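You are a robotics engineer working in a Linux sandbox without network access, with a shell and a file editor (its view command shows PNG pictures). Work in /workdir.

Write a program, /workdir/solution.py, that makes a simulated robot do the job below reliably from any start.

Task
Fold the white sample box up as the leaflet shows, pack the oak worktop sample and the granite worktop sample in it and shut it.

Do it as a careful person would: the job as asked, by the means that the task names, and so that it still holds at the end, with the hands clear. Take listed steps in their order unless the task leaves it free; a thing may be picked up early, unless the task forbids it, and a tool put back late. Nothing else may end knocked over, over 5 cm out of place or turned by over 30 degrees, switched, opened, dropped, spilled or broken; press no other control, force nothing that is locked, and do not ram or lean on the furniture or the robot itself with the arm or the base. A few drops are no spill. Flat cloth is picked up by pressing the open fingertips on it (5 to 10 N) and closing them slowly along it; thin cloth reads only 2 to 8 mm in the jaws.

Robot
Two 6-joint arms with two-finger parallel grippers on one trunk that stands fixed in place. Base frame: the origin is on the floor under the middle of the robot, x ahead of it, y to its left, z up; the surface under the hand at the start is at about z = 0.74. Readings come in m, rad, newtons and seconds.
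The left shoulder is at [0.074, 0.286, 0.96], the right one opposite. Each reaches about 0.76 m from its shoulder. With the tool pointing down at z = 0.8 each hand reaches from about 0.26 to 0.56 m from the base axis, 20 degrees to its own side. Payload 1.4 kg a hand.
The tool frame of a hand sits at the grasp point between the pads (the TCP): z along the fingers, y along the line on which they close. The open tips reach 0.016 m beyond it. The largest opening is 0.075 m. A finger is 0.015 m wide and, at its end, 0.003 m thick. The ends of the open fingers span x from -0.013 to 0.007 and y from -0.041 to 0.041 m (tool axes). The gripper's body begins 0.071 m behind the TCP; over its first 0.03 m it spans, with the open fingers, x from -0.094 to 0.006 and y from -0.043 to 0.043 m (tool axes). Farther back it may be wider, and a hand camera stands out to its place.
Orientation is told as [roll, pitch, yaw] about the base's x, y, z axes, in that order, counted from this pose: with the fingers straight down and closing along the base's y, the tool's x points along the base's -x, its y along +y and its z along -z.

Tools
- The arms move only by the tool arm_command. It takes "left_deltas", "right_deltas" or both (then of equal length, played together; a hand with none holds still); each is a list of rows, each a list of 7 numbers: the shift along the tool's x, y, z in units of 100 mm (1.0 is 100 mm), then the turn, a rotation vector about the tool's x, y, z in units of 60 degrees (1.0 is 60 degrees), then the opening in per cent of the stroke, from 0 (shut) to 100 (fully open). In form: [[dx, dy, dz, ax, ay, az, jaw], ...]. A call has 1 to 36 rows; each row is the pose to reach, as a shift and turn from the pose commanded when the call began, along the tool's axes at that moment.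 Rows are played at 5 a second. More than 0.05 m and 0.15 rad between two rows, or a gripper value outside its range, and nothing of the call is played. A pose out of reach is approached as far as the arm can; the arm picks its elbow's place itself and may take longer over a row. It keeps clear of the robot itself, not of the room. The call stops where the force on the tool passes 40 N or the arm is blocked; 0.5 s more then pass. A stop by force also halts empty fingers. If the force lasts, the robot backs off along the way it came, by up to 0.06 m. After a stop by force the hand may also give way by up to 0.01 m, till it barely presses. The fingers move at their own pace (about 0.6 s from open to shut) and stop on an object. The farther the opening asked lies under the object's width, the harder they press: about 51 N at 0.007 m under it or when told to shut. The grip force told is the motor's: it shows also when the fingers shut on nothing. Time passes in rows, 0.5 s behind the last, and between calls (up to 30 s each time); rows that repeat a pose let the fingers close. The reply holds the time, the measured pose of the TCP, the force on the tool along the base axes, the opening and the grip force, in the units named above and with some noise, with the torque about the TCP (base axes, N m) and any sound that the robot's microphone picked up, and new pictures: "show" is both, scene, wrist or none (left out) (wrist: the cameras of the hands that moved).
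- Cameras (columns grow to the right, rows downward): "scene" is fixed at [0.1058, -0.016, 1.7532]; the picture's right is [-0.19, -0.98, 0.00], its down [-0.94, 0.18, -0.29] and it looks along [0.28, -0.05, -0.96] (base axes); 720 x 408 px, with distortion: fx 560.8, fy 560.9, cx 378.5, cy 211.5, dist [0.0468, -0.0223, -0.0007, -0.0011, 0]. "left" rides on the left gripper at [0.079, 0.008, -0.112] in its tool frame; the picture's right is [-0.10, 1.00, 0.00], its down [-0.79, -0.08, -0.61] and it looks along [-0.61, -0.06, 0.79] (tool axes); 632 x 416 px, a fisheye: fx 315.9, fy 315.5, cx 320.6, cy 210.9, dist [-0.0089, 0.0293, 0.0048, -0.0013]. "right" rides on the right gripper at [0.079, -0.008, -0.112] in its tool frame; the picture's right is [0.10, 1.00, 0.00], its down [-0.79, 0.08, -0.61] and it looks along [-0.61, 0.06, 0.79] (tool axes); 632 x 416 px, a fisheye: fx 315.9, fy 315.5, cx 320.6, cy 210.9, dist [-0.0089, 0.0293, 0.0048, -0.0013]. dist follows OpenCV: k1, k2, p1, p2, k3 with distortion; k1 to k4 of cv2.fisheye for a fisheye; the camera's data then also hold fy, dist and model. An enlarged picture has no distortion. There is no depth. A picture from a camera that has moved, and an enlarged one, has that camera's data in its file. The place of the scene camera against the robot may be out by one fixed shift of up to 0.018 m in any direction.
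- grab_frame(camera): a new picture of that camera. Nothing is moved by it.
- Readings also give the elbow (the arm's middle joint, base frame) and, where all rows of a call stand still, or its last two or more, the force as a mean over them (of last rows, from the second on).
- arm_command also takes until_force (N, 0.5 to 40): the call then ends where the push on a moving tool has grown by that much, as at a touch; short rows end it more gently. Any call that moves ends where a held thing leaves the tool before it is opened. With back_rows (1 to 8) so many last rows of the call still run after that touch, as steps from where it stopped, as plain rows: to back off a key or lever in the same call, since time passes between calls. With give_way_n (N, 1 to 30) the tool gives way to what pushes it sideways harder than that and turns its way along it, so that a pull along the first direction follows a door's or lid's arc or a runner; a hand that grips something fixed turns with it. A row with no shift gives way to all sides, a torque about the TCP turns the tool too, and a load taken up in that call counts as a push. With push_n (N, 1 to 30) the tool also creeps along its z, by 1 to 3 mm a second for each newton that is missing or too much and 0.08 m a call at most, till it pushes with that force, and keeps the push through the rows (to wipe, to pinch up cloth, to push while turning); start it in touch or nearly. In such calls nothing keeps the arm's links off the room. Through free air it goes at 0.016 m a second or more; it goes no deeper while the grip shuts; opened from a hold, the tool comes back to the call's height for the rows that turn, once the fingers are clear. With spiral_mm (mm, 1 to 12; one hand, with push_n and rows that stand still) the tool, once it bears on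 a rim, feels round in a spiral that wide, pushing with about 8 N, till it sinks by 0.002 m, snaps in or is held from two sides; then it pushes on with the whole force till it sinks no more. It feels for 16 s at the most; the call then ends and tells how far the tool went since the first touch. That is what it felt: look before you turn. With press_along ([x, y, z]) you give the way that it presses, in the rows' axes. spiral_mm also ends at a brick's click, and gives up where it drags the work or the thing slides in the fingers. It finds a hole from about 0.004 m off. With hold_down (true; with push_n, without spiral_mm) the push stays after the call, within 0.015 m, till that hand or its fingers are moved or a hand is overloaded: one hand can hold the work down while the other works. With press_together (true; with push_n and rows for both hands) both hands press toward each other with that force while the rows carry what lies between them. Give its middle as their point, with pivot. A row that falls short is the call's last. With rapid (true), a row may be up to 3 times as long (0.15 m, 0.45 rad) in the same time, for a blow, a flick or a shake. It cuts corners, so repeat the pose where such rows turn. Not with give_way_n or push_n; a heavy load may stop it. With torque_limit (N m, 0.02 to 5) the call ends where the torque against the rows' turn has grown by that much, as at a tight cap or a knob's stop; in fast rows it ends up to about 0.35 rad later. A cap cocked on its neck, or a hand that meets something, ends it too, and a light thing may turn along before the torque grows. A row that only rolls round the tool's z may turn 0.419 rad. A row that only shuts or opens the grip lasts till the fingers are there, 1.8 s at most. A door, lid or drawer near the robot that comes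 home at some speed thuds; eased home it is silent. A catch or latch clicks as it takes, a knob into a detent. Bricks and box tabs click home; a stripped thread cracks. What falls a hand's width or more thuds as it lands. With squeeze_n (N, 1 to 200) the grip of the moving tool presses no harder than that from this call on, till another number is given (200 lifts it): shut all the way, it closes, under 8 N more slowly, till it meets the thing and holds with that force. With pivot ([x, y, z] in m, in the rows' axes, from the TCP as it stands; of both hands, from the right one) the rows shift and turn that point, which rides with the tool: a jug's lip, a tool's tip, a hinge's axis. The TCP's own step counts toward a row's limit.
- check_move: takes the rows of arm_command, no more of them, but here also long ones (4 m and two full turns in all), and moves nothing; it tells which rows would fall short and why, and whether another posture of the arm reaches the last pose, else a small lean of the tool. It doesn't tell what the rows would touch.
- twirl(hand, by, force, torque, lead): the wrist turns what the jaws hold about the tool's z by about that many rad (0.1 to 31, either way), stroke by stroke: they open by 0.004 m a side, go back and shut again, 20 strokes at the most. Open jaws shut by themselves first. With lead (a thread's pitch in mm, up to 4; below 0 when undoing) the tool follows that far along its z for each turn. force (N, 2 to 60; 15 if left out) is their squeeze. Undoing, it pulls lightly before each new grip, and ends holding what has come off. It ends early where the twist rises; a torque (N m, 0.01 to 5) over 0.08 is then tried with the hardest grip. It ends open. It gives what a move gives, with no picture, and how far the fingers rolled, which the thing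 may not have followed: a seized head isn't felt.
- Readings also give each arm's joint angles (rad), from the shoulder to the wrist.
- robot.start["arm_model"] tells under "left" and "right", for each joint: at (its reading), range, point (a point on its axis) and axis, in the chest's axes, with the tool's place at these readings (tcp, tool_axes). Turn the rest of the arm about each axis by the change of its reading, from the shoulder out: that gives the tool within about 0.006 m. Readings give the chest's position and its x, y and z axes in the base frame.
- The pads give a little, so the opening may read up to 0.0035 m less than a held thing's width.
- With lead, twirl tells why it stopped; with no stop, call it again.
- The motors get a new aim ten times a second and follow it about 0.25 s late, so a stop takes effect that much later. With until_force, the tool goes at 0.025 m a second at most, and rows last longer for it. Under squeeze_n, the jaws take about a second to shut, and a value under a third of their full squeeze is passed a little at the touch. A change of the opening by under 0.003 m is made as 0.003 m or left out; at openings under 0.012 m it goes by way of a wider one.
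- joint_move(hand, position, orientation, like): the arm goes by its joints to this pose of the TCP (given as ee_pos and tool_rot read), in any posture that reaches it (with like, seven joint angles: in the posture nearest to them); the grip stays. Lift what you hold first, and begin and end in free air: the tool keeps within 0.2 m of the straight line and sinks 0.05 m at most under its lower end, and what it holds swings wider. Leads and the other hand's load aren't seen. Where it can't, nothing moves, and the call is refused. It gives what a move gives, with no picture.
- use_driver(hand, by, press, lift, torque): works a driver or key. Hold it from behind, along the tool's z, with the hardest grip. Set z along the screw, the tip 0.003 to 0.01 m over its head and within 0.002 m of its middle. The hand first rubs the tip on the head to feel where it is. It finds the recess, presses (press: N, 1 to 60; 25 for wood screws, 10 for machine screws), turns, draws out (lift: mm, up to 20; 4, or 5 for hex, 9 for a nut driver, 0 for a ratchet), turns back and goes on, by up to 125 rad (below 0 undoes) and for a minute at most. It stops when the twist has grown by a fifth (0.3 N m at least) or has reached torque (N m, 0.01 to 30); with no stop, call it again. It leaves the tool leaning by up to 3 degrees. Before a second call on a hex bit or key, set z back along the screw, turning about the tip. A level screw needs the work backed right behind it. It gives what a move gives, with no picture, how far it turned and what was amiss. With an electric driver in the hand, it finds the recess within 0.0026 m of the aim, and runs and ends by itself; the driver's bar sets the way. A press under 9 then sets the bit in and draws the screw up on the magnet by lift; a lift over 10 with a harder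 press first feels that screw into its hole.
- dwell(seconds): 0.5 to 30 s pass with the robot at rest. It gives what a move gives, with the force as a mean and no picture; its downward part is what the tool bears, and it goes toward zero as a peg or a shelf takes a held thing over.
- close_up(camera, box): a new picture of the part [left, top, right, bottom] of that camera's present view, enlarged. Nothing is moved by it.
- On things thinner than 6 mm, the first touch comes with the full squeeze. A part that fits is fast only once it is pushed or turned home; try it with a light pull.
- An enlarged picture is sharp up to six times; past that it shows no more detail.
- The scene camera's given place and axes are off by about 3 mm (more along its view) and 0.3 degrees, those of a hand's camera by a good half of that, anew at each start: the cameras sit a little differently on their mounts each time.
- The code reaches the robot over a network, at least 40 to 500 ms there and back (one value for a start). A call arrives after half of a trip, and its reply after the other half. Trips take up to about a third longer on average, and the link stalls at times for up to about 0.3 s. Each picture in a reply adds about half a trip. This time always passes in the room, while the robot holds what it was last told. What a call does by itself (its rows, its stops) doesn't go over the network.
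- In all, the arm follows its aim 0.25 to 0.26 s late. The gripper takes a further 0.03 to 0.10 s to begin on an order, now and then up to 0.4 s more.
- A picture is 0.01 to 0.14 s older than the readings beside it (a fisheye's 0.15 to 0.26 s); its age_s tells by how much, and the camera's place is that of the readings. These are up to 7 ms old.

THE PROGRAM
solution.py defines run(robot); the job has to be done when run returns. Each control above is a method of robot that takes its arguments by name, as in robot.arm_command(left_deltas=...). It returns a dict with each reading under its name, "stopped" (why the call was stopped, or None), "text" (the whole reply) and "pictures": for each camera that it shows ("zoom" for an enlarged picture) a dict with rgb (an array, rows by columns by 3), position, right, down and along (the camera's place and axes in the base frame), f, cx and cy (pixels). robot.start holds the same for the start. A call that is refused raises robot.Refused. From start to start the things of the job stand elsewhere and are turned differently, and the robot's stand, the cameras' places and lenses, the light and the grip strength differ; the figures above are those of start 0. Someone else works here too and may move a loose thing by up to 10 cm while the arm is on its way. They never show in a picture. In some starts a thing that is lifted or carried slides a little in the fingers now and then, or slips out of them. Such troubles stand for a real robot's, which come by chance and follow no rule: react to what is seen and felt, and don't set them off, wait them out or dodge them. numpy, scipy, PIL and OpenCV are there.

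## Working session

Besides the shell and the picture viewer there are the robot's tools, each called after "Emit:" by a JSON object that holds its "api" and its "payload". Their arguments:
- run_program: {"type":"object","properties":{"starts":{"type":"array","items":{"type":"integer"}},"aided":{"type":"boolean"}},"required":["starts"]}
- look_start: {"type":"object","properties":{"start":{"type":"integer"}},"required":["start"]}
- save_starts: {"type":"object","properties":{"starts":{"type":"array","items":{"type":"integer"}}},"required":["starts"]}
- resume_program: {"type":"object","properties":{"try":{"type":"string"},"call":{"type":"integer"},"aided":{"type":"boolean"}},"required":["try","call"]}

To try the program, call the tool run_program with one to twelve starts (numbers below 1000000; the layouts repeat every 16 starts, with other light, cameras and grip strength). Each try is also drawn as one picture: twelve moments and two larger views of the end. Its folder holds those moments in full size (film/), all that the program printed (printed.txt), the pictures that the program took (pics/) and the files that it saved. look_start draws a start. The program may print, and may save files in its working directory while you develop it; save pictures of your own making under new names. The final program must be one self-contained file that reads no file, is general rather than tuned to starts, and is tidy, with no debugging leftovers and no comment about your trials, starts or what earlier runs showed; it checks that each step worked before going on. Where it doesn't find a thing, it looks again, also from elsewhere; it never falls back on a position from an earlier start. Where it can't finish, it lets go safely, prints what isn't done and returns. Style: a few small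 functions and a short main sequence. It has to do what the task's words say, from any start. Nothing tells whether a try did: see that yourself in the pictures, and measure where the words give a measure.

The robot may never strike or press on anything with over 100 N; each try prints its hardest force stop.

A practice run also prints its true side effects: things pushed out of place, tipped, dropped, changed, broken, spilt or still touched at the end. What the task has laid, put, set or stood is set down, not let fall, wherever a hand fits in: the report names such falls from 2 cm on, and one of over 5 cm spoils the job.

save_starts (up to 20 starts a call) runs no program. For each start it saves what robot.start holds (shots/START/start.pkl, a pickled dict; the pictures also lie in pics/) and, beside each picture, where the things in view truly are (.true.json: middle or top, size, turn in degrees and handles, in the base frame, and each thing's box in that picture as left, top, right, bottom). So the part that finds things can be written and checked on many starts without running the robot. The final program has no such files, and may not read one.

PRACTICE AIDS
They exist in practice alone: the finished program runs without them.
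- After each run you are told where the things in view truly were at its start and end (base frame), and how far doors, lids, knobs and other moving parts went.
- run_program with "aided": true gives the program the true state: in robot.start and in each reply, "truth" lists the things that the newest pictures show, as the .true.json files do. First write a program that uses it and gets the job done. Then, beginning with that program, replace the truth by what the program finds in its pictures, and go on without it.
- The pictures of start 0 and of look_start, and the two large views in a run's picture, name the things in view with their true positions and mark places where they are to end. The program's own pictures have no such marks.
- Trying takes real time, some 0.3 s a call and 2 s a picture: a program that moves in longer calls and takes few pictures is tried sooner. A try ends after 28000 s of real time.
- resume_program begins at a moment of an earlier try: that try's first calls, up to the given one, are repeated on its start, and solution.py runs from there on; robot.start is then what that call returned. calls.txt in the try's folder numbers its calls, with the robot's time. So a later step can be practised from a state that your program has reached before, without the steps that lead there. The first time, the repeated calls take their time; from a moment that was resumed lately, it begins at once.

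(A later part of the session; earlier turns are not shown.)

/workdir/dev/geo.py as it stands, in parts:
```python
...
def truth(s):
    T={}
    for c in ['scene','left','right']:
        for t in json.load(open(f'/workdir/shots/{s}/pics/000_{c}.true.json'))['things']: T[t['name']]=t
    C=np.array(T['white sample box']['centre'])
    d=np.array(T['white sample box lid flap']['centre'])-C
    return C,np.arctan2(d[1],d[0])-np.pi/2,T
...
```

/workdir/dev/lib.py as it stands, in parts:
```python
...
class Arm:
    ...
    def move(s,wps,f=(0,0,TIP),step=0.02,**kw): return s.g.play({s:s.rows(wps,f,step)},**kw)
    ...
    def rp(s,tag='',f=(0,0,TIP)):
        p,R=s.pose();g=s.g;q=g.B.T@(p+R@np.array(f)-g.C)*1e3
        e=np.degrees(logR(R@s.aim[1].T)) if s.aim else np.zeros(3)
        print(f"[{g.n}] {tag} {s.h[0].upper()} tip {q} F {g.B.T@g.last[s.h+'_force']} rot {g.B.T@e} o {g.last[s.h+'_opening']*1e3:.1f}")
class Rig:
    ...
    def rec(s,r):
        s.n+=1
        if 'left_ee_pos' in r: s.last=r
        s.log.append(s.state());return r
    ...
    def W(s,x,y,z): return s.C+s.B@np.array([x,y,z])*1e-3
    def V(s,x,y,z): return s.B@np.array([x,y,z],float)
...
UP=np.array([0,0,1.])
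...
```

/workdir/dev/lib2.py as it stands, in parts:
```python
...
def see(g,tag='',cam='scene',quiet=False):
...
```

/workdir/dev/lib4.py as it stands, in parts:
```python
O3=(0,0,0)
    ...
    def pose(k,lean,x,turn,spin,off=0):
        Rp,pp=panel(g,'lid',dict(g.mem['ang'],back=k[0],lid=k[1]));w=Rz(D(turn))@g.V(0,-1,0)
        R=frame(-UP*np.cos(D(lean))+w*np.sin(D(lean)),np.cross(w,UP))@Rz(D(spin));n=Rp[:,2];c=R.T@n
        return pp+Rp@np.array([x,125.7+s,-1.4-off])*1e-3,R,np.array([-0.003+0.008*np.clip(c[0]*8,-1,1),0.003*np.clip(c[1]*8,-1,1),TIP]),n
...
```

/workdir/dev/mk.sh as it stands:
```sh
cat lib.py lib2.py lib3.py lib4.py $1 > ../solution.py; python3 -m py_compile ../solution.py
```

```bash
cd /workdir/dev; cat lib3.py lib4.py g1.py
```

```text
def hold(a,spots,force,away,avoid=None,lat=0,bes=(15,25,35,0)):
    """press the blank down with the shut fingers, leaning towards `away`"""
    g=a.g;pts=cloud(g);az=np.arctan2(away[1],away[0]);b=other(a)
    busy=body(b) if avoid is None else np.vstack([balls(b.h,b.solve(p,R)) for p,R in avoid])
    def setup(i,turn,be,spin):
        w=Rz(az+D(turn))[:,0];R=frame(-UP*np.cos(D(be))-w*np.sin(D(be)),w)@Rz(D(spin))
        return g.W(*spots[i]),R,np.array([-0.003+0.008*np.clip(-R[2,0]*8,-1,1),0.003*np.clip(-R[2,1]*8,-1,1),TIP])
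    def options():
        for i in range(len(spots)):
            for be in bes:
                for turn in (0,-30,30,-60,60):
                    for spin in (0,90,180,270):
                        P,R,f=setup(i,turn,be,spin)
                        yield a,(i,turn,be,spin),abs(turn)/300+abs(be-bes[0])/150+max(0,force*1.5-strength(a,P-R@f,R))/10+i*0.05,[(P+UP*h-R@f,R,pts) for h in (0,0.07)]
    _,key=best(g,options(),'hold',busy);P,R,f=setup(*key);force=min(force,0.65*strength(a,P-R@f,R))
    go(a,P+UP*0.075,R,f,0)
    a.move([(P+UP*0.008,),(None,),(P-UP*0.005,None,None,None,3),(None,),(P,None,None,-UP*force,3),(P,None,None,-UP*force+lat)],f)
def unhold(a,dz=0.08):
    p,R=a.pose();a.aim=(p,R);a.move([(p,None,None,None,4),(p,),(p+UP*dz,)],(0,0,0))
def grip_pose(g,name,ang,spot,into,be,flip):
    R,p=panel(g,name,dict(g.mem['ang'],**ang));z=Rz(D(be))@np.r_[into,0.]
    return R@np.r_[spot,0]*1e-3+p,R@frame(z,flip*np.cross(z,UP))
def plan_grip(g,arms,name,path,spots,into,betas=(0,-15,15,-30,30),back=0.045,bias=lambda be,flip:0,busy=None):
    clouds=[cloud(g,**k) for k in path]
    def options():
        for spot in spots:
            for be in betas:
                for flip in (1,-1):
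                    P=[grip_pose(g,name,k,spot,into,be,flip)+(c,) for k,c in zip(path,clouds)]
                    P+=[(p-R[:,2]*back,R,c) for p,R,c in (P[0],P[-1])]
                    for a in arms: yield a,(spot,be,flip),abs(be)/60+bias(be,flip),P
    a,(spot,be,flip)=best(g,options(),name,busy)
    return a,lambda **ang:grip_pose(g,name,ang,spot,into,be,flip)
def take(a,p,R,jaw=40,back=0.045,squeeze=200):
    O=(0,0,0);hi=p-R[:,2]*back
    if R[2,2]>-0.8: go(a,hi+UP*0.04,R,O,jaw)
    else: go(a,hi,R,O,jaw)
    a.move([(hi,),(p,R,None,None,3),(None,),(None,None,0),(None,None,0,None,3)],O,squeeze_n=squeeze)
def ear(g,a,name,goal=160,wait=0):
    side,dist,u,_=PANELS[name];s=-1 if name[0]=='l' else 1;rest=0.6*(goal-15)
    for lead in (0,14,28):
        th0=g.mem['ang'].get(name,0)+lead
        path=[{name:t,side:89} for t in (*np.linspace(th0,goal,6),rest)]
        try: _,G0=plan_grip(g,[a],name,path,[(s*130,u[1]*(dist+44))],(-s,0),bias=lambda be,flip:0.3*(flip*s*u[1]>0));break
        except ValueError:
            if lead==28: raise
    G=lambda t:G0(**{name:t,side:89})
    take(a,*G(th0),jaw=50+lead*1.6);O=(0,0,0)
    a.move([G(t)+(None,-UP*1.5) for t in np.linspace(th0,goal,12)[1:]]+[(None,None,None,-UP*1.5,4)],O)
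    p,R=G(rest)
    a.move([G(t) for t in np.linspace(goal,rest,5)[1:]]+[(None,None,36),(None,None,36,None,2),(p-R[:,2]*0.05,)],O)
    see(g,'free')
def drag(a,spots,shift):
    g=a.g;hold(a,spots,6,g.V(0,SGN[a.h],0));p,R=a.aim;d=np.r_[shift,0.];F=-UP*6+unit(d)*2.8
    a.move([(p,R,None,F,2),(p+d,R,None,F,4),(None,None,None,F,2)],(0,0,0));unhold(a);see(g,'dragged')
def tip_up(g,a,spots,dz=0.028):
    _,G=plan_grip(g,[a],'ls',[{}],[(-127,y) for y in spots],(1,0),betas=(0,-15,15,-30,30))
    p,R=G();take(a,p,R,50)
    a.move([(p+UP*dz,R,None,UP*0.6,4)],(0,0,0));return p,R
def set_down(a,p,R):
    a.move([(p,R,None,None,4),(None,None,40),(None,None,40,None,2),(p-R[:,2]*0.06,)],(0,0,0))
MY=0.2
def snd(r):
    s=[l[:200] for l in r['text'].split('\n') if 'sound' in l.lower() or 'click' in l.lower() or 'heard' in l.lower()]
    if s: print(s,[k for k in r if 'sound' in k])
def crease_front(g,a):
    O=(0,0,0);u=g.V(0,1,0);b=other(a)
    key=lambda f,t,i,*_:dict(front=f,top=t,inner=i)
    path=[(14,10,6,0,1),(20,25,8,0.3,4),(26,50,8,0,5),(26,75,8,0,4),(22,102,8,0,2),(40,84,6,2,2),(60,66,3,3.5,2),(84,50,0,4.5,3),(46,54,0,0,0)]
    _,G=plan_grip(g,[a],'inner',[key(*path[k]) for k in (0,2,4,7,8)],[(0,-175)],(0,1),betas=(0,-12,12,-25,25),busy=False)
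    p,R=G(**key(*path[0]));sy=np.sign(R[2,1]);low=lambda o:np.array([-0.003,-sy*(o*5e-4+0.002),TIP]);E=g.W(0,-181,0);f=low(36)
    R=G(**key(0,36,0))[1]
    go(a,E-u*0.015+UP*0.05,R,f,48)
    held=tip_up(g,b,(10,30,50))
    a.move([(E-u*0.015+UP*0.006,),(None,None,None,None,2),(E+u*0.015+UP*0.006,None,None,None,4),(None,)],f);a.rp('under',f)
    set_down(b,*held);see(g,'under');hold(b,[(0,215,3),(-30,215,3)],16,u,lat=-u*2)
    p,R=G(**key(*path[0]));a.move([(p,R,0,UP*1.5,4,O),(None,None,0,UP*1.5,2,O)],f);a.rp('got',O);see(g,'held',quiet=True)
    if g.last[a.h+'_opening']<0.001: raise ValueError('missed')
    Rp,pp=panel(g,'inner',key(*path[0]));f=R.T@(Rp@[0,-0.1323,0]+pp-p)
    def wp(fr,t,i,lat,push):
        p,R=G(**key(fr,t,i))
        return p+R@f,R,None,g.V(0,np.sin(D(fr)),np.cos(D(fr)))*lat+g.V(0,np.cos(D(fr)),-np.sin(D(fr)))*push,2
    for i,j in((1,3),(3,5),(5,8)):
        a.move([wp(*k) for k in path[i:j]]+[wp(*path[j-1])],f);a.rp(path[j-1],f);see(g,'held',quiet=True)
    P,R=wp(*path[-1])[:2]
    a.move([wp(65,52,0,2,1),(P,R,0,None,2),(None,None,45),(None,None,45,None,3),(P-R[:,2]*0.05,)],f)
    see(g,'free')
def roll_over(g,a,dbg=True,ru=30,rl=23):
    u=g.V(0,1,0);X=lambda q:g.W(0,-76.7+q[0],1.4+q[1]);b=other(a);A=g.mem['ang'];f0,t0,i0=A['front'],A['top'],A['inner']
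    dr=lambda t:np.array([-np.cos(D(t)),np.sin(D(t))]);nr=lambda t:dr(t-90);jx=lambda t:dr(180-t)
    lower=lambda f:rl*dr(f)+1.5*nr(f)
    upper=lambda f,t,i:49.3*dr(f)+6.8*dr(f+t)+ru*dr(f+t+i)+1.5*nr(f+t+i)
    def both(f,t,i):
        c=upper(f,t,i)-lower(f);return lower(f),np.degrees(np.arctan2(c[1],c[0])),np.linalg.norm(c)
    _,tau,o=both(78,86,6);off=o*jx(tau)
    path=[(upper(f0,t0,i0)-off+d,tau,o,np.zeros(2)) for d in ([-25,45],[-22,0])]
    path+=[(upper(f,t,i)-off,tau,o,-n*nr(f+t+i)) for f,t,i,n in ((f0,t0,i0,0),(60,64,2,1.2),(72,75,4,3))]
    path+=[both(f,t,i)+(np.array(F),) for f,t,i,F in ((78,86,6,(1,-4.5)),(84,98,8,(2,-6.5)),(89,110,9,(2.5,-7.5)),(90,119,12,(3,-7.5)),(90,120,22,(3,-7)),(90,120,31,(3,-7)),(90,102,54,(3,-6)),(90,82,80,(3,-5)),(90,66,105,(3,-4)))]
    print([(round(p[1]),round(p[2])) for p in path[5:]])
    def setup(be,flip):
        def pose(q,tau,o,F):
            j=u*np.cos(D(tau))+UP*np.sin(D(tau));R=rv(j*D(be))@frame(u*np.sin(D(tau))-UP*np.cos(D(tau)),flip*g.V(1,0,0))
            return X(q),R,o/0.75,u*F[0]+UP*F[1],2,np.array([-0.003,-np.sign(R[:,1]@j)*o*5e-4,TIP])
        return [pose(*k) for k in path]
    pts=cloud(g,front=90,top=90,inner=90)
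    _,key=best(g,((a,(be,flip),abs(be)/60,[(w[0]-w[1]@w[5],w[1],pts) for w in setup(be,flip)]) for be in (0,-12,12,-25,25) for flip in (1,-1)),'fork')
    W=setup(*key)
    go(a,W[0][0],W[0][1],W[0][5],W[0][2])
    for i,j in ((1,6),(6,9),(9,11),(11,14)):
        snd(a.move(W[i:j]+[W[j-1]],W[i-1][5]))
        if dbg:
            a.rp(f'want {g.B.T@(W[j-1][0]-g.C)*1e3}',W[j-1][5]);T=see(g,quiet=True)
    P,R,_,F,_,f=W[-1];f0=f*[1,0.6,1];R=frame(-UP,R[:,0])
    for j,F in ((0,4),(0,10),(15,6),(24,3)):
        snd(a.move([(P,R,j,u*2-UP*F,3,f0),(P,R,j,u*2-UP*F,3,f0)],f0));a.rp('shut',f0);see(g,quiet=True)
    p,R=a.pose();a.aim=(p,R)
    a.move([(p,R,None,None,3),(p,R,70),(p,R,70,None,2),(p+UP*0.06,)],(0,0,0));see(g,'free')

O3=(0,0,0)
def clamp(g,a,press=6,xs=(0,),betas=(0,-15,15,-30,30),extra=()):
    """grip the finished front wall from above"""
    _,G=plan_grip(g,[a],'front',[{}],[(x,-125.5+12) for x in xs],(0,1),betas=betas)
    p,R=G();p=p+g.V(0,0.0034,0);take(a,p,R,45)
    a.move([(p,R,None,-UP*press,2)],O3);return p,R
def unclamp(a):
    p,R=a.pose();a.aim=(p,R);a.move([(p,R,None,None,3),(None,None,45),(None,None,45,None,2),(p-R[:,2]*0.06,)],O3)
def raise_lid(g,a,goal=60):
    rest=0.6*(goal-22);path=[dict(back=t) for t in (*np.linspace(0,goal,5),rest)];clouds=[cloud(g,**k) for k in path]
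    def options():
        for name,s in (('lw',-1),('rw',1)):
            for be in (20,35,50,60):
                for flip in (1,-1):
                    key=(name,(s*113,238),(-s,0),s*be,flip);P=[grip_pose(g,name,k,*key[1:])+(c,) for k,c in zip(path,clouds)]
                    yield a,key,abs(be-40)/100,P+[(p-R[:,2]*0.045,R,c) for p,R,c in (P[0],P[-1])]
    _,key=best(g,options(),'raise',False);G=lambda t:grip_pose(g,key[0],dict(back=t),*key[1:])
    take(a,*G(0),jaw=45);a.rp('got',O3);F=lambda t:g.V(0,-np.sin(D(t)),np.cos(D(t)))
    a.move([G(t)+(None,F(t)*1.0) for t in np.linspace(0,goal,9)[1:]]+[(None,None,None,F(goal)*1.3,2)],O3);see(g,'up',quiet=True)
    p,R=G(rest)
    a.move([G(t) for t in np.linspace(goal,rest,5)[1:]]+[(None,None,40),(None,None,40,None,2),(p-R[:,2]*0.045,)],O3)
    see(g,'free')
def lid_pusher(g,a,path,s=122):
    def pose(k,lean,x,turn,spin,off=0):
        Rp,pp=panel(g,'lid',dict(g.mem['ang'],back=k[0],lid=k[1]));w=Rz(D(turn))@g.V(0,-1,0)
        R=frame(-UP*np.cos(D(lean))+w*np.sin(D(lean)),np.cross(w,UP))@Rz(D(spin));n=Rp[:,2];c=R.T@n
        return pp+Rp@np.array([x,125.7+s,-1.4-off])*1e-3,R,np.array([-0.003+0.008*np.clip(c[0]*8,-1,1),0.003*np.clip(c[1]*8,-1,1),TIP]),n
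    lean=lambda k:np.interp(k[0]+k[1],(40,90,180),(72,62,30))
    clouds=[cloud(g,back=k[0],lid=k[1]) for k in path]
    def options():
        for turn in (0,20,35):
            for spin in (0,90,180,270):
                P=[pose(k,lean(k),0,turn,spin) for k in path]
                yield a,(0,turn,spin),abs(turn-20)/100,[(p-R@f,R,c) for (p,R,f,n),c in zip(P,clouds)]
    _,key=best(g,options(),'push',False);return lambda k,off=0:pose(k,lean(k),*key,off)
def push_lid(g,a,path,dbg=0,end=True):
    G=lid_pusher(g,a,path);u=g.V(0,1,0)
    p,Q,f,n=G(path[0],15);go(a,p+u*0.06,Q,f,0);a.move([(p,)],f);W=[]
    for k in path[1:]:
        p,Q,f2,n=G(k);W+=[(p,Q,None,n*2,3,f2)]
        if (dbg and k[1]>dbg) or k==path[-1]: a.move(W+[W[-1][:4]+(1,f2)],f);f=f2;W=[];a.rp(k,f);see(g,quiet=True)
    return G,f
def pack(g,a,c,yaw,x):
    pts=cloud(g);c=np.array(c);goal=g.W(x,4,13.5);y1=np.arctan2(g.B[1,0],g.B[0,0])+np.pi/2
    def setup(k,j,be):
        T=rv([0,D(be),0])@DOWN;return Rz(D(yaw)+k*np.pi)@T,Rz(y1+j*np.pi)@T
    def options():
        for k in (0,1):
            for j in (0,1):
                for be in (0,-15,15,-30,30):
                    R0,R1=setup(k,j,be)
                    yield a,(k,j,be),abs(be)/60+np.linalg.norm(logR(R0@R1.T))/10,[(p+UP*h,R,pts) for p,R in ((c,R0),(goal,R1)) for h in (0.008,0.075)]
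    _,key=best(g,options(),'pack');R0,R1=setup(*key);h=UP*0.009
    go(a,c+UP*0.06,R0,O3,100);a.move([(c+h,None,None,None,3),(None,),(None,None,0),(None,None,0,None,2)],O3,squeeze_n=200);a.rp('got',O3)
    w=UP*(2.7 if a.h=='right' else 0.7)
    a.move([(c+UP*0.075,None,None,w),(goal+UP*0.075,R1,None,w),(None,None,None,w,1),(goal+h+UP*0.01,None,None,w),(goal+h-UP*0.003,None,None,-UP,3),(None,None,84),(None,None,84,None,2),(goal+UP*0.1,)],O3,step=0.025)
def close_lid(g,L,R,dbg=True):
    u=g.V(0,1,0);A=g.mem['ang'];T=np.array([-0.003,0,TIP]);W=g.W;l0=56
    hold(R,[(0,-75,52)],10,-u,bes=(50,))
    G,f=push_lid(g,L,[(A['back'],0),(50,0),(70,0),(90,0),(90,20),(90,42)]);X=L.aim[1][:,0]
    def fork(l,s=60,up=0,gap=0.5,F=0,n=3,wide=None):
        Rp,pp=panel(g,'lid',dict(back=90,lid=l));a=pp+Rp@np.array([0,125.7+s,-1.4])*1e-3;j=a-W(0,78.1+gap,38+up);o=np.linalg.norm(j) if wide is None else wide
        x=g.V(1,0,0)*np.sign(g.V(1,0,0)@X);z=np.cross(x,j);Q=frame(z*-np.sign(z[2]),x)
        return a,Q,min(100,o/0.00075),Rp[:,2]*2.5-u*F,n,np.array([-0.003,np.sign(Q[:,1]@j)*min(o,0.075)/2,TIP])
    w=[fork(50,100,30,wide=0.02),fork(l0,60,20,wide=0.075),fork(l0,wide=0.075),fork(l0)];L.move(w,f);f=w[-1][5];L.rp('fork',f);see(g)
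    def spot(l,t,r=30,off=0):
        Rp,pp=panel(g,'flap',dict(back=90,lid=l,flap=t));return pp+Rp@np.array([0,268.7+r,-1.4-off])*1e-3
    Q=R.aim[1];t0=A['flap'];p=spot(l0,t0,30,12)
    R.move([(W(0,-78,54),Q,None,None,3),(W(0,-115,70),),(p-u*0.03,),(p,)],T)
    steps=[(l0,spot(l0,t0),0),(l0,spot(l0,t0+20),1.5),(l0,spot(l0,90),3),(l0,spot(l0,104),4),(64,W(0,-54,80),4),(71,W(0,-56,67),4),(78,W(0,-58,59),4),(80,W(0,-76,60),0)]
    for part in (steps[:4],steps[4:5],steps[5:6],steps[6:7],steps[7:]):
        w=[fork(l,F=k,n=4) for l,_,k in part]
        g.play({L:L.rows(w,f),R:R.rows([(p,None,None,u*k,4) for _,p,k in part],T)});f=w[-1][5];R.rp('',T);see(g,quiet=True)
    R.move([(W(0,-110,75),)],T);see(g)
    p,Q=L.pose();L.move([(p+Q@f+UP*0.01+u*0.005,None,100),(p+Q@f+UP*0.06,)],f);see(g,'let go')
    hold(L,[(0,-50,66)],1,u);f=T;L.move([(W(0,-52,51),None,None,-UP*6,5),(None,None,None,-UP*12,4)],f);see(g,'pressed',quiet=True)
    unhold(L,0.12);see(g);g.rec(g.r.dwell(seconds=20));see(g)
FROM=('083_start8',308)
def main(g,W,V,L,R):
    close_lid(g,L,R)
```

```bash
cd /workdir/dev; cat > g1.py <<'E'
FROM=('084_start8',329)
def main(g,W,V,L,R):
    u=V(0,1,0);T=np.array([-0.003,0,TIP])
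    R.move([(W(0,-90,100),),(W(0,-50,88),),(W(0,-50,72),None,None,None,3),(W(0,-52,52),None,None,-UP*4,6),(None,None,None,-UP*12,4)],T);R.rp('pressed',T);see(g,quiet=True)
    p,Q=L.pose();L.aim=(p,Q);L.move([(p+UP*0.01+u*0.005,None,100),(p+UP*0.06,)],O3);see(g,'L let go',quiet=True)
    g.rec(g.r.dwell(seconds=5));see(g,'5s',quiet=True)
    p,Q=R.pose();R.aim=(p,Q);R.move([(p,None,None,None,6),(p+UP*0.01,None,None,None,6)],O3);see(g,'10mm',quiet=True)
    R.move([(p+UP*0.1,None,None,None,6)],O3);see(g,'free',quiet=True)
    g.rec(g.r.dwell(seconds=20));see(g)
E
sh mk.sh g1.py
```

```text
(no output)
```

Emit:
{"api": "resume_program", "payload": {"try": "084_start8", "call": 329, "aided": true}}

```text
start 8: the program ran to its end; ended at 847 s after 12 calls; force stops 0; side effects: none; picture: runs/085_start8/film.png
truly, at the start (base frame, m): white sample box middle [0.435, -0.031, 0.741], turned 4.0 degrees; oak worktop sample middle [0.518, 0.355, 0.75], turned 154.0 degrees; white sample box inside top [0.435, -0.03, 0.743], turned 4.0 degrees; granite worktop sample middle [0.533, -0.407, 0.75], turned 36.0 degrees; white sample box left lid wing middle [0.321, 0.162, 0.741], turned to 0.0 degrees (shut 90.0, open 0.0); white sample box left front ear middle [0.331, -0.141, 0.741], turned to -0.0 degrees (shut 90.0, open 0.0); white sample box lid middle [0.421, 0.165, 0.741], turned to 0.0 degrees (shut 90.0, open 0.0); white sample box lid flap middle [0.415, 0.257, 0.741], turned to 0.0 degrees (shut 90.0, open 0.0); white sample box inner wall middle [0.446, -0.188, 0.741], turned to 0.0 degrees (shut 90.0, open 0.0); white sample box wall top middle [0.444, -0.16, 0.741], turned to -0.0 degrees (shut 90.0, open 0.0); white sample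 box left back ear middle [0.317, 0.061, 0.741], turned to 0.0 degrees (shut 90.0, open 0.0); white sample box back wall middle [0.428, 0.07, 0.741], turned to -0.0 degrees (shut 90.0, open 0.0); white sample box front wall middle [0.442, -0.132, 0.741], turned to -0.0 degrees (shut 90.0, open 0.0); white sample box left side middle [0.324, -0.039, 0.741], turned to 0.0 degrees (shut 90.0, open 0.0); white sample box right lid wing middle [0.521, 0.176, 0.741], turned to 0.0 degrees (shut 90.0, open 0.0); white sample box right back ear middle [0.539, 0.077, 0.741], turned to 0.0 degrees (shut 90.0, open 0.0)
truly, at the end (base frame, m): white sample box middle [0.396, -0.041, 0.741], turned 7.0 degrees; oak worktop sample middle [0.518, 0.355, 0.75], turned 154.0 degrees; white sample box inside top [0.396, -0.039, 0.743], turned 7.0 degrees; granite worktop sample middle [0.43, -0.036, 0.753], turned 97.0 degrees; white sample box lid middle [0.395, -0.034, 0.787], turned to 95.1 degrees (shut 90.0, open 0.0); white sample box back wall middle [0.387, 0.036, 0.766], turned to 87.6 degrees (shut 90.0, open 0.0); white sample box wall top middle [0.405, -0.114, 0.791], turned to 89.9 degrees (shut 90.0, open 0.0); white sample box left back ear middle [0.329, 0.025, 0.766], turned to 89.4 degrees (shut 90.0, open 0.0); white sample box right back ear middle [0.446, 0.039, 0.766], turned to 89.4 degrees (shut 90.0, open 0.0); white sample box left lid wing middle [0.314, -0.046, 0.768], turned to 88.8 degrees (shut 90.0, open 0.0); white sample box right lid wing middle [0.477, -0.027, 0.768], turned to 89.3 degrees (shut 90.0, open 0.0); white sample box inner wall middle [0.404, -0.11, 0.766], turned to 89.3 degrees (shut 90.0, open 0.0); white sample box front wall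 middle [0.405, -0.117, 0.766], turned to 89.4 degrees (shut 90.0, open 0.0); white sample box lid flap middle [0.404, -0.106, 0.764], turned to 84.6 degrees (shut 90.0, open 0.0); white sample box left side middle [0.31, -0.051, 0.766], turned to 89.7 degrees (shut 90.0, open 0.0); white sample box right side middle [0.482, -0.031, 0.766], turned to 89.7 degrees (shut 90.0, open 0.0)
truly, parts that move: white sample box left lid wing turns from 90 (shut) to 0 (open) degrees: 0 at the start, 0 to 88.8 on the way, 88.8 at the end; white sample box left front ear turns from 90 (shut) to 0 (open) degrees: -0 at the start, -0 to -0 on the way, -0 at the end; white sample box lid turns from 90 (shut) to 0 (open) degrees: 0 at the start, 0 to 95.1 on the way, 95.1 at the end; white sample box lid flap turns from 90 (shut) to 0 (open) degrees: 0 at the start, 0 to 115.3 on the way, 84.6 at the end; white sample box inner wall turns from 90 (shut) to 0 (open) degrees: 0 at the start, 0 to 89.3 on the way, 89.3 at the end; white sample box wall top turns from 90 (shut) to 0 (open) degrees: -0 at the start, -0 to 89.9 on the way, 89.9 at the end; white sample box left back ear turns from 90 (shut) to 0 (open) degrees: 0 at the start, 0 to 90 on the way, 89.4 at the end; white sample box back wall turns from 90 (shut) to 0 (open) degrees: -0 at the start, -0 to 90.5 on the way, 87.6 at the end
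[330] pressed R tip [ -1.3 -55.9  47.3] F [-0.3 -0.7 14.1] rot [-1.4  0.  -0.3] o 0.0
[331]  moved [0. 0. 1.] 0 flap=84.6 back=87.6 lid=95.1
[333] L let go moved [0. 0. 1.] 0 flap=84.6 lid=95.1 back=87.6
[335] 5s moved [0. 0. 1.] 0 flap=84.6 lid=95.1 back=87.6
[337] 10mm moved [0. 0. 1.] 0 flap=84.6 lid=95.1 back=87.6
[339] free moved [0. 0. 1.] 0 lid=95.1 back=87.6 flap=84.6
[341]  moved [0. 0. 1.] 0 lid=95.1 back=87.6 flap=84.6
```

View /workdir/runs/085_start8/film.png

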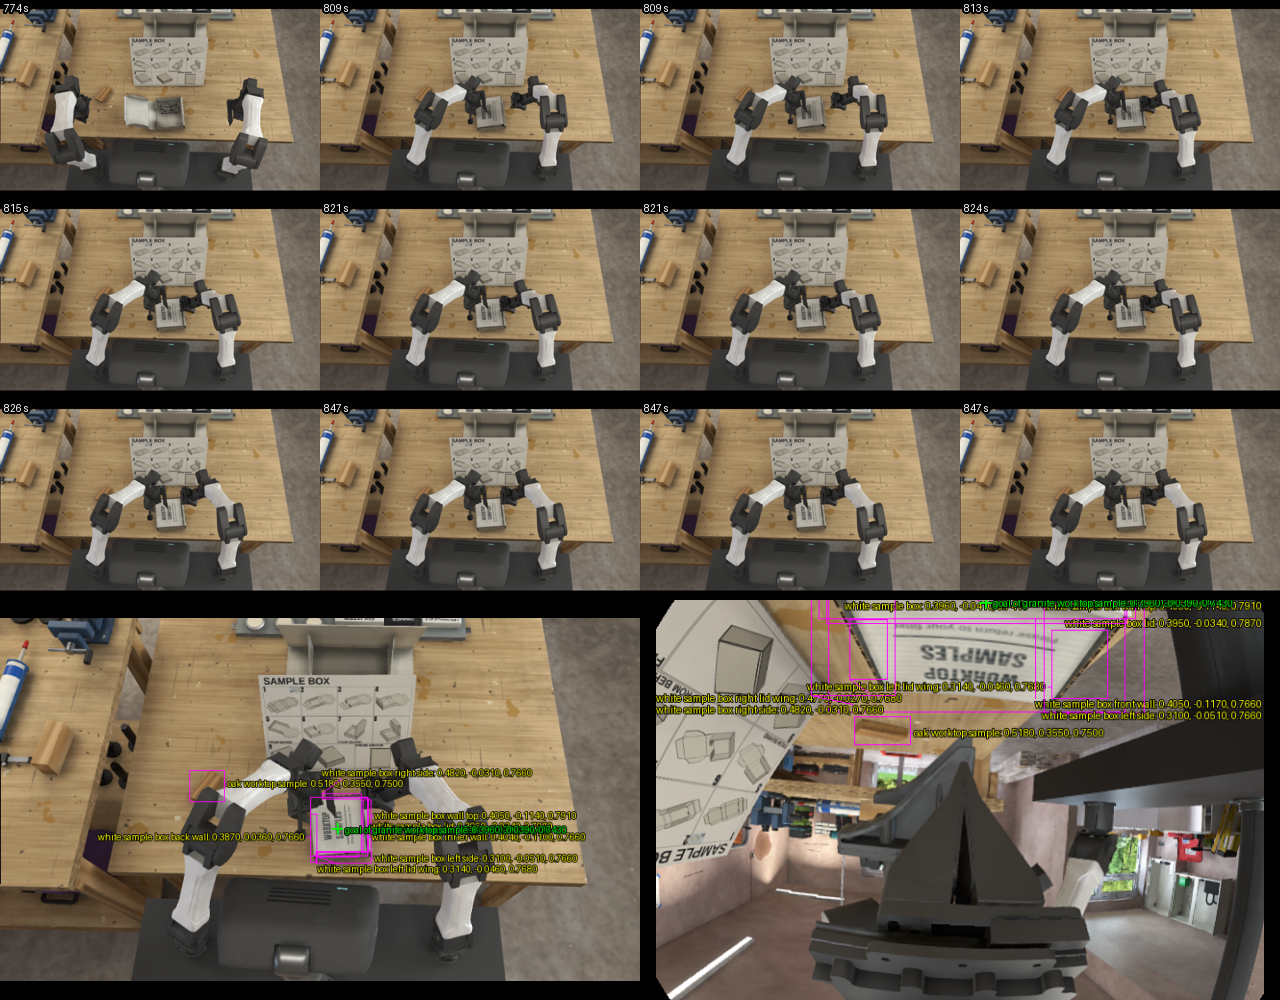

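```bash
cd /workdir/dev; cat mont.py crop.py geo.py top.py | head -60; ls ../runs | tail -50 | tr '\n' ' '; for r in 042 044 063 066 070 083; do echo; ls ../runs/${r}_start8/pics | grep png | tr '\n' ' ' | cut -c1-300; done
```

```text
import sys,cv2,glob,numpy as np
# mont.py cols width files...
cols=int(sys.argv[1]);w=int(sys.argv[2]);fs=sys.argv[3:]
I=[]
for f in fs:
    im=cv2.imread(f);im=cv2.resize(im,(w,int(w*im.shape[0]/im.shape[1])),interpolation=cv2.INTER_AREA if w<im.shape[1] else cv2.INTER_CUBIC)
    cv2.putText(im,f.split('/')[-1][:-4],(4,16),0,0.55,(0,0,255),2);I.append(im)
h=max(i.shape[0] for i in I)
I=[np.pad(i,((0,h-i.shape[0]),(0,0),(0,0))) for i in I]
while len(I)%cols: I.append(np.zeros_like(I[0]))
cv2.imwrite('/tmp/a.png',np.vstack([np.hstack(I[i:i+cols]) for i in range(0,len(I),cols)]))
import sys,cv2,numpy as np
# crop.py cols x0 y0 x1 y1 scale files
cols=int(sys.argv[1]);x0,y0,x1,y1=map(int,sys.argv[2:6]);k=float(sys.argv[6]);I=[]
for f in sys.argv[7:]:
    im=cv2.resize(cv2.imread(f)[y0:y1,x0:x1],None,fx=k,fy=k,interpolation=cv2.INTER_CUBIC);cv2.putText(im,f.split('/')[-1][:-4],(4,16),0,0.55,(0,0,255),2);I.append(im)
while len(I)%cols: I.append(np.zeros_like(I[0]))
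cv2.imwrite('/tmp/a.png',np.vstack([np.hstack(I[i:i+cols]) for i in range(0,len(I),cols)]))
import numpy as np, cv2, json, pickle
from scipy.spatial.transform import Rotation as Rot
def project(c,P):
    d=np.asarray(P,float)-np.asarray(c['position'])
    x,y,z=d@np.asarray(c['right']),d@np.asarray(c['down']),d@np.asarray(c['along'])
    k=c.get('dist')
    if c.get('model')=='fisheye':
        r=np.hypot(x,y)+1e-12;t=np.arctan2(r,z);t2=t*t
        s=t*(1+t2*(k[0]+t2*(k[1]+t2*(k[2]+t2*k[3]))))/r
        a,b=x*s,y*s
    else:
        a,b=x/z,y/z
        if k is not None:
            r2=a*a+b*b;s=1+r2*(k[0]+r2*(k[1]+r2*k[4]))
            a,b=a*s+2*k[2]*a*b+k[3]*(r2+2*a*a),b*s+k[2]*(r2+2*b*b)+2*k[3]*a*b
    return np.stack([a*c['f']+c['cx'],b*c.get('fy',c['f'])+c['cy']],-1)
HALF=np.array([(0,-181),(31,-181),(34,-184),(63,-184),(66,-181),(81.5,-181),(83.5,-127.5),(88.5,-127.5),(88.5,-80),(90,-80),(90,-134),(124,-134),(134.5,-114),(134.5,-74.5),(136.5,-74.5),(136.5,74.5),(134.5,74.5),(134.5,112),(124,131),(90,131),(90,80),(87.5,80),(87.5,127.5),(83,127.5),(83,133.5),(90,134.5),(100,141),(110,154),(124,178),(124,249),(83,264),(83,271.5),(78,271.5),(66,312),(0,312)])/1000
OUT=np.vstack([HALF,(HALF*[-1,1])[::-1]])
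def truth(s):
    T={}
    for c in ['scene','left','right']:
        for t in json.load(open(f'/workdir/shots/{s}/pics/000_{c}.true.json'))['things']: T[t['name']]=t
    C=np.array(T['white sample box']['centre'])
    d=np.array(T['white sample box lid flap']['centre'])-C
    return C,np.arctan2(d[1],d[0])-np.pi/2,T
def dense(P,n=10):
    return np.vstack([np.linspace(a,b,n,endpoint=False) for a,b in zip(P,np.roll(P,-1,0))])
def draw(im,uv,col=(0,0,255),close=True):
    cv2.polylines(im,[np.round(uv*16).astype(np.int32)],close,col,1,cv2.LINE_AA,4)
def Rz(a): return Rot.from_euler('z',a).as_matrix()
from lib import *
from geo import truth
ims=[]
for s in range(16):
    C,yaw,T=truth(s);st=pickle.load(open(f'/workdir/shots/{s}/start.pkl','rb'));c=st['pictures']['scene']
    k=300;X,Y=np.meshgrid(np.arange(0.85,0.1,-1/k),np.arange(0.65,-0.65,-1/k),indexing='ij')
    uv=project(c,np.stack([X,Y,X*0+TABLE],-1)).astype('f4');im=cv2.remap(c['rgb'][...,::-1],uv[...,0],uv[...,1],cv2.INTER_LINEAR).copy()
    px=lambda P:np.round(np.c_[(0.65-P[:,1])*k,(0.85-P[:,0])*k]*16).astype('i4')
    cv2.polylines(im,[px(OUT@Rz(yaw)[:2,:2].T+C[:2])],True,(0,0,255),1,cv2.LINE_AA,4)
    for n in('oak','granite'):
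        t=T.get(n+' worktop sample')
        if t: cv2.polylines(im,[px(np.array([[1,1],[1,-1],[-1,-1],[-1,1]])*[.05,.026]@Rz(D(t['yaw']))[:2,:2].T+t['centre'][:2])],True,(255,0,0),1,cv2.LINE_AA,4)
036_start8 037_start8 038_start8 039_start8 040_start8 041_start8 042_start8 043_start8 044_start8 045_start8 046_start8 047_start8 048_start8 049_start8 050_start8 051_start8 052_start8 053_start8 054_start8 055_start8 056_start8 057_start8 058_start8 059_start8 060_start8 061_start8 062_start8 063_start8 064_start8 065_start8 066_start8 067_start8 068_start8 069_start8 070_start8 071_start8 072_start8 073_start8 074_start8 075_start8 076_start8 077_start8 078_start8 079_start8 080_start8 081_start8 082_start8 083_start8 084_start8 085_start8 
146_scene.png 152_scene.png 156_scene.png 161_scene.png 165_scene.png 174_scene.png 181_scene.png 188_scene.png 192_scene.png 

167_scene.png 178_scene.png 185_scene.png 192_scene.png 196_scene.png 200_scene.png 204_scene.png 208_scene.png 212_scene.png 

233_scene.png 237_scene.png 239_scene.png 241_scene.png 243_scene.png 245_scene.png 250_zoom.png 

260_scene.png 270_scene.png 277_scene.png 281_scene.png 285_scene.png 289_scene.png 293_scene.png 297_scene.png 301_scene.png 305_scene.png 309_scene.png 313_scene.png 317_scene.png 321_scene.png 325_scene.png 329_scene.png 334_scene.png 338_scene.png 343_scene.png 348_scene.png 

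280_scene.png 284_scene.png 288_scene.png 292_scene.png 296_scene.png 300_scene.png 304_scene.png 308_scene.png 312_scene.png 316_scene.png 320_scene.png 324_scene.png 328_scene.png 332_scene.png 336_scene.png 341_scene.png 346_scene.png 351_scene.png 

316_scene.png 321_scene.png 326_scene.png 330_scene.png 334_scene.png 340_scene.png 342_scene.png 346_scene.png 348_scene.png 356_scene.png 362_scene.png 364_scene.png 366_scene.png 368_scene.png 370_scene.png 373_scene.png 375_scene.png 377_scene.png 379_scene.png 381_scene.png 
```

```bash
cd /workdir/dev; python3 mont.py 4 480 $(for i in $(seq 0 15); do ls ../shots/$i/pics/*scene.png; done); tail -22 ../runs/063_start8/solution.py | cut -c1-260
```

```text
    _,key=best(g,((a,(be,flip),abs(be)/60,[(w[0]-w[1]@w[5],w[1],pts) for w in setup(be,flip)]) for be in (0,-12,12,-25,25) for flip in (1,-1)),'fork')
    W=setup(*key)
    go(a,W[0][0],W[0][1],W[0][5],W[0][2])
    for i,j in ((1,6),(6,9),(9,11),(11,14)):
        snd(a.move(W[i:j]+[W[j-1]],W[i-1][5]))
        if dbg:
            a.rp(f'want {g.B.T@(W[j-1][0]-g.C)*1e3}',W[j-1][5]);T=see(g,quiet=True)
    P,R,_,F,_,f=W[-1];f0=f*[1,0.6,1];R=frame(-UP,R[:,0])
    for j,F in ((0,4),(0,10),(15,6),(24,3)):
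        snd(a.move([(P,R,j,u*2-UP*F,3,f0),(P,R,j,u*2-UP*F,3,f0)],f0));a.rp('shut',f0);see(g,quiet=True)
    p,R=a.pose();a.aim=(p,R)
    a.move([(p,R,None,None,3),(p,R,70),(p,R,70,None,2),(p+UP*0.06,)],(0,0,0));see(g,'free')
FROM=('062_start8',186)
def main(g,W,V,L,R):
    E=W(0,-72.5,52);u=V(0,1,0);Q=frame(-UP,u);f=(-0.003,0,TIP)
    if margin('right',E,Q)<0.1: Q=frame(-UP,-u)
    go(R,E+UP*0.03,Q,f,0)
    R.move([(E+UP*0.008,),(None,),(E-UP*0.003,None,None,None,3),(None,)],f);R.rp('touch',f)
    for F in(8,15,22,29):
        r=R.move([(E,None,None,-UP*F,3),(E,None,None,-UP*F,2)],f);R.rp(F,f);see(g,quiet=True)
    unhold(R);see(g,'free');print(r['text'][-900:]);print(list(r))
    unhold(L);park(R);park(L);g.zoom(W(0,-20,0),0.12)
```

View /tmp/a.png

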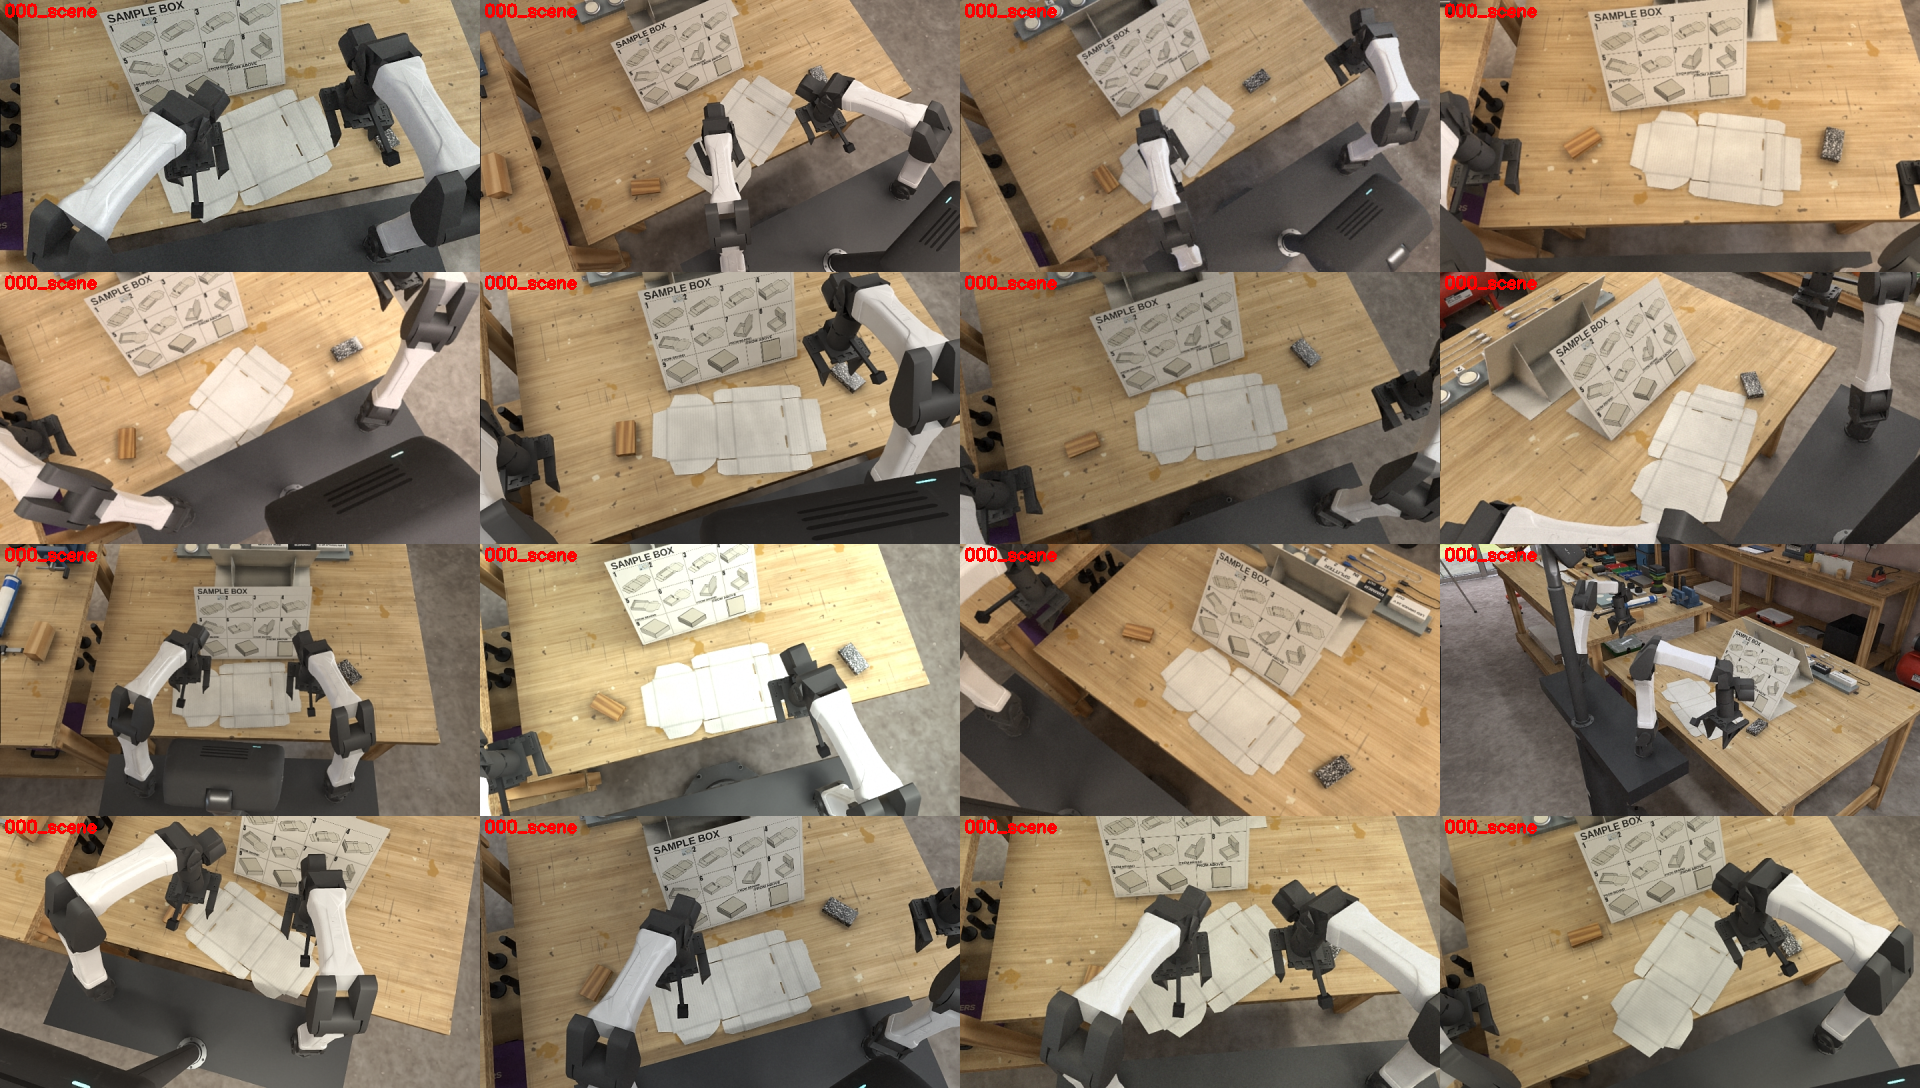

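View /workdir/runs/063_start8/pics/250_zoom.png

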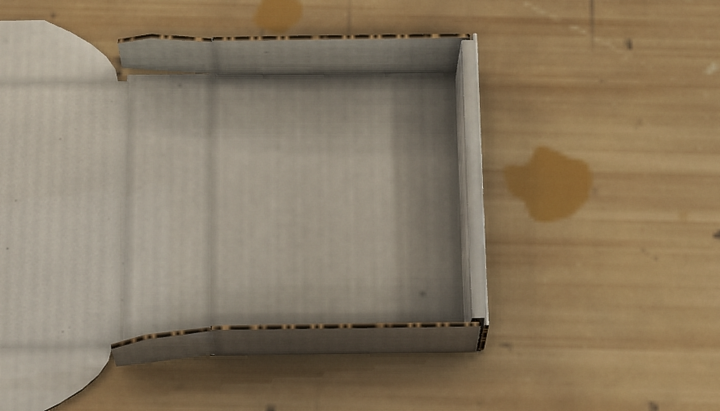

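```bash
cd /workdir/dev; python3 - <<'E'
from geo import *
for s in range(16):
    C,yaw,T=truth(s)
    o=[f"{s} box {C[0]:.3f} {C[1]:.3f} {np.degrees(yaw):.0f} |"]
    for k,t in T.items():
        if 'white sample box' not in k and ('sample' in k or 'leaf' in k or 'sheet' in k or 'card' in k): o.append(f"{k[:3]} {t['centre'][0]:.3f} {t['centre'][1]:.3f} {t.get('yaw')} |")
    print(*o)
print([k for k in T if 'white' not in k]); print([ (k,t) for k,t in T.items() if 'leaf' in k])
E
tail -3 top.py; python3 top.py
```

```text
0 box 0.377 -0.120 13 | oak 0.419 0.227 -45.0 | gra 0.349 -0.433 15.0 |
1 box 0.524 0.003 29 | oak 0.460 0.450 71.0 | gra 0.559 -0.318 174.0 |
2 box 0.482 0.075 16 | oak 0.487 0.423 6.0 | gra 0.509 -0.257 95.0 |
3 box 0.449 -0.160 -9 | oak 0.500 0.295 128.0 | gra 0.479 -0.438 162.0 |
4 box 0.323 -0.006 24 | oak 0.346 0.401 -22.0 | gra 0.312 -0.410 91.0 |
5 box 0.370 -0.143 -14 | oak 0.457 0.229 -11.0 | gra 0.442 -0.452 22.0 | lea 0.662 -0.130 -91.0 |
6 box 0.435 -0.169 -9 | oak 0.495 0.310 -86.0 | gra 0.557 -0.493 20.0 |
7 box 0.421 -0.129 17 | oak 0.480 0.339 66.0 | gra 0.406 -0.371 137.0 |
8 box 0.435 -0.031 4 | oak 0.518 0.355 154.0 | gra 0.533 -0.407 36.0 |
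9 box 0.452 -0.148 -2 | oak 0.483 0.270 48.0 | gra 0.450 -0.548 -160.0 |
10 box 0.489 -0.177 -5 | oak 0.524 0.298 -67.0 | gra 0.505 -0.484 158.0 |
11 box 0.485 -0.135 -10 | oak 0.390 0.338 11.0 | gra 0.592 -0.363 -169.0 |
12 box 0.372 -0.007 -203 | oak 0.372 0.215 -11.0 | gra 0.293 -0.443 84.0 |
13 box 0.334 -0.074 2 | oak 0.442 0.379 140.0 | gra 0.476 -0.390 40.0 |
14 box 0.458 0.014 32 | oak 0.394 0.396 167.0 | gra 0.455 -0.303 -41.0 |
15 box 0.437 -0.079 35 | oak 0.639 0.200 90.0 | gra 0.379 -0.385 -175.0 |
['oak worktop sample', 'granite worktop sample', 'short pine block']
[]
    cv2.polylines(im,[px(OUT+[0.40,-0.03])],True,(0,200,0),1,cv2.LINE_AA,4)
    cv2.putText(im,str(s),(4,16),0,0.6,(0,255,255),2);ims.append(im)
cv2.imwrite('/tmp/a.png',np.vstack([np.hstack(ims[i:i+4]) for i in range(0,16,4)]))
```

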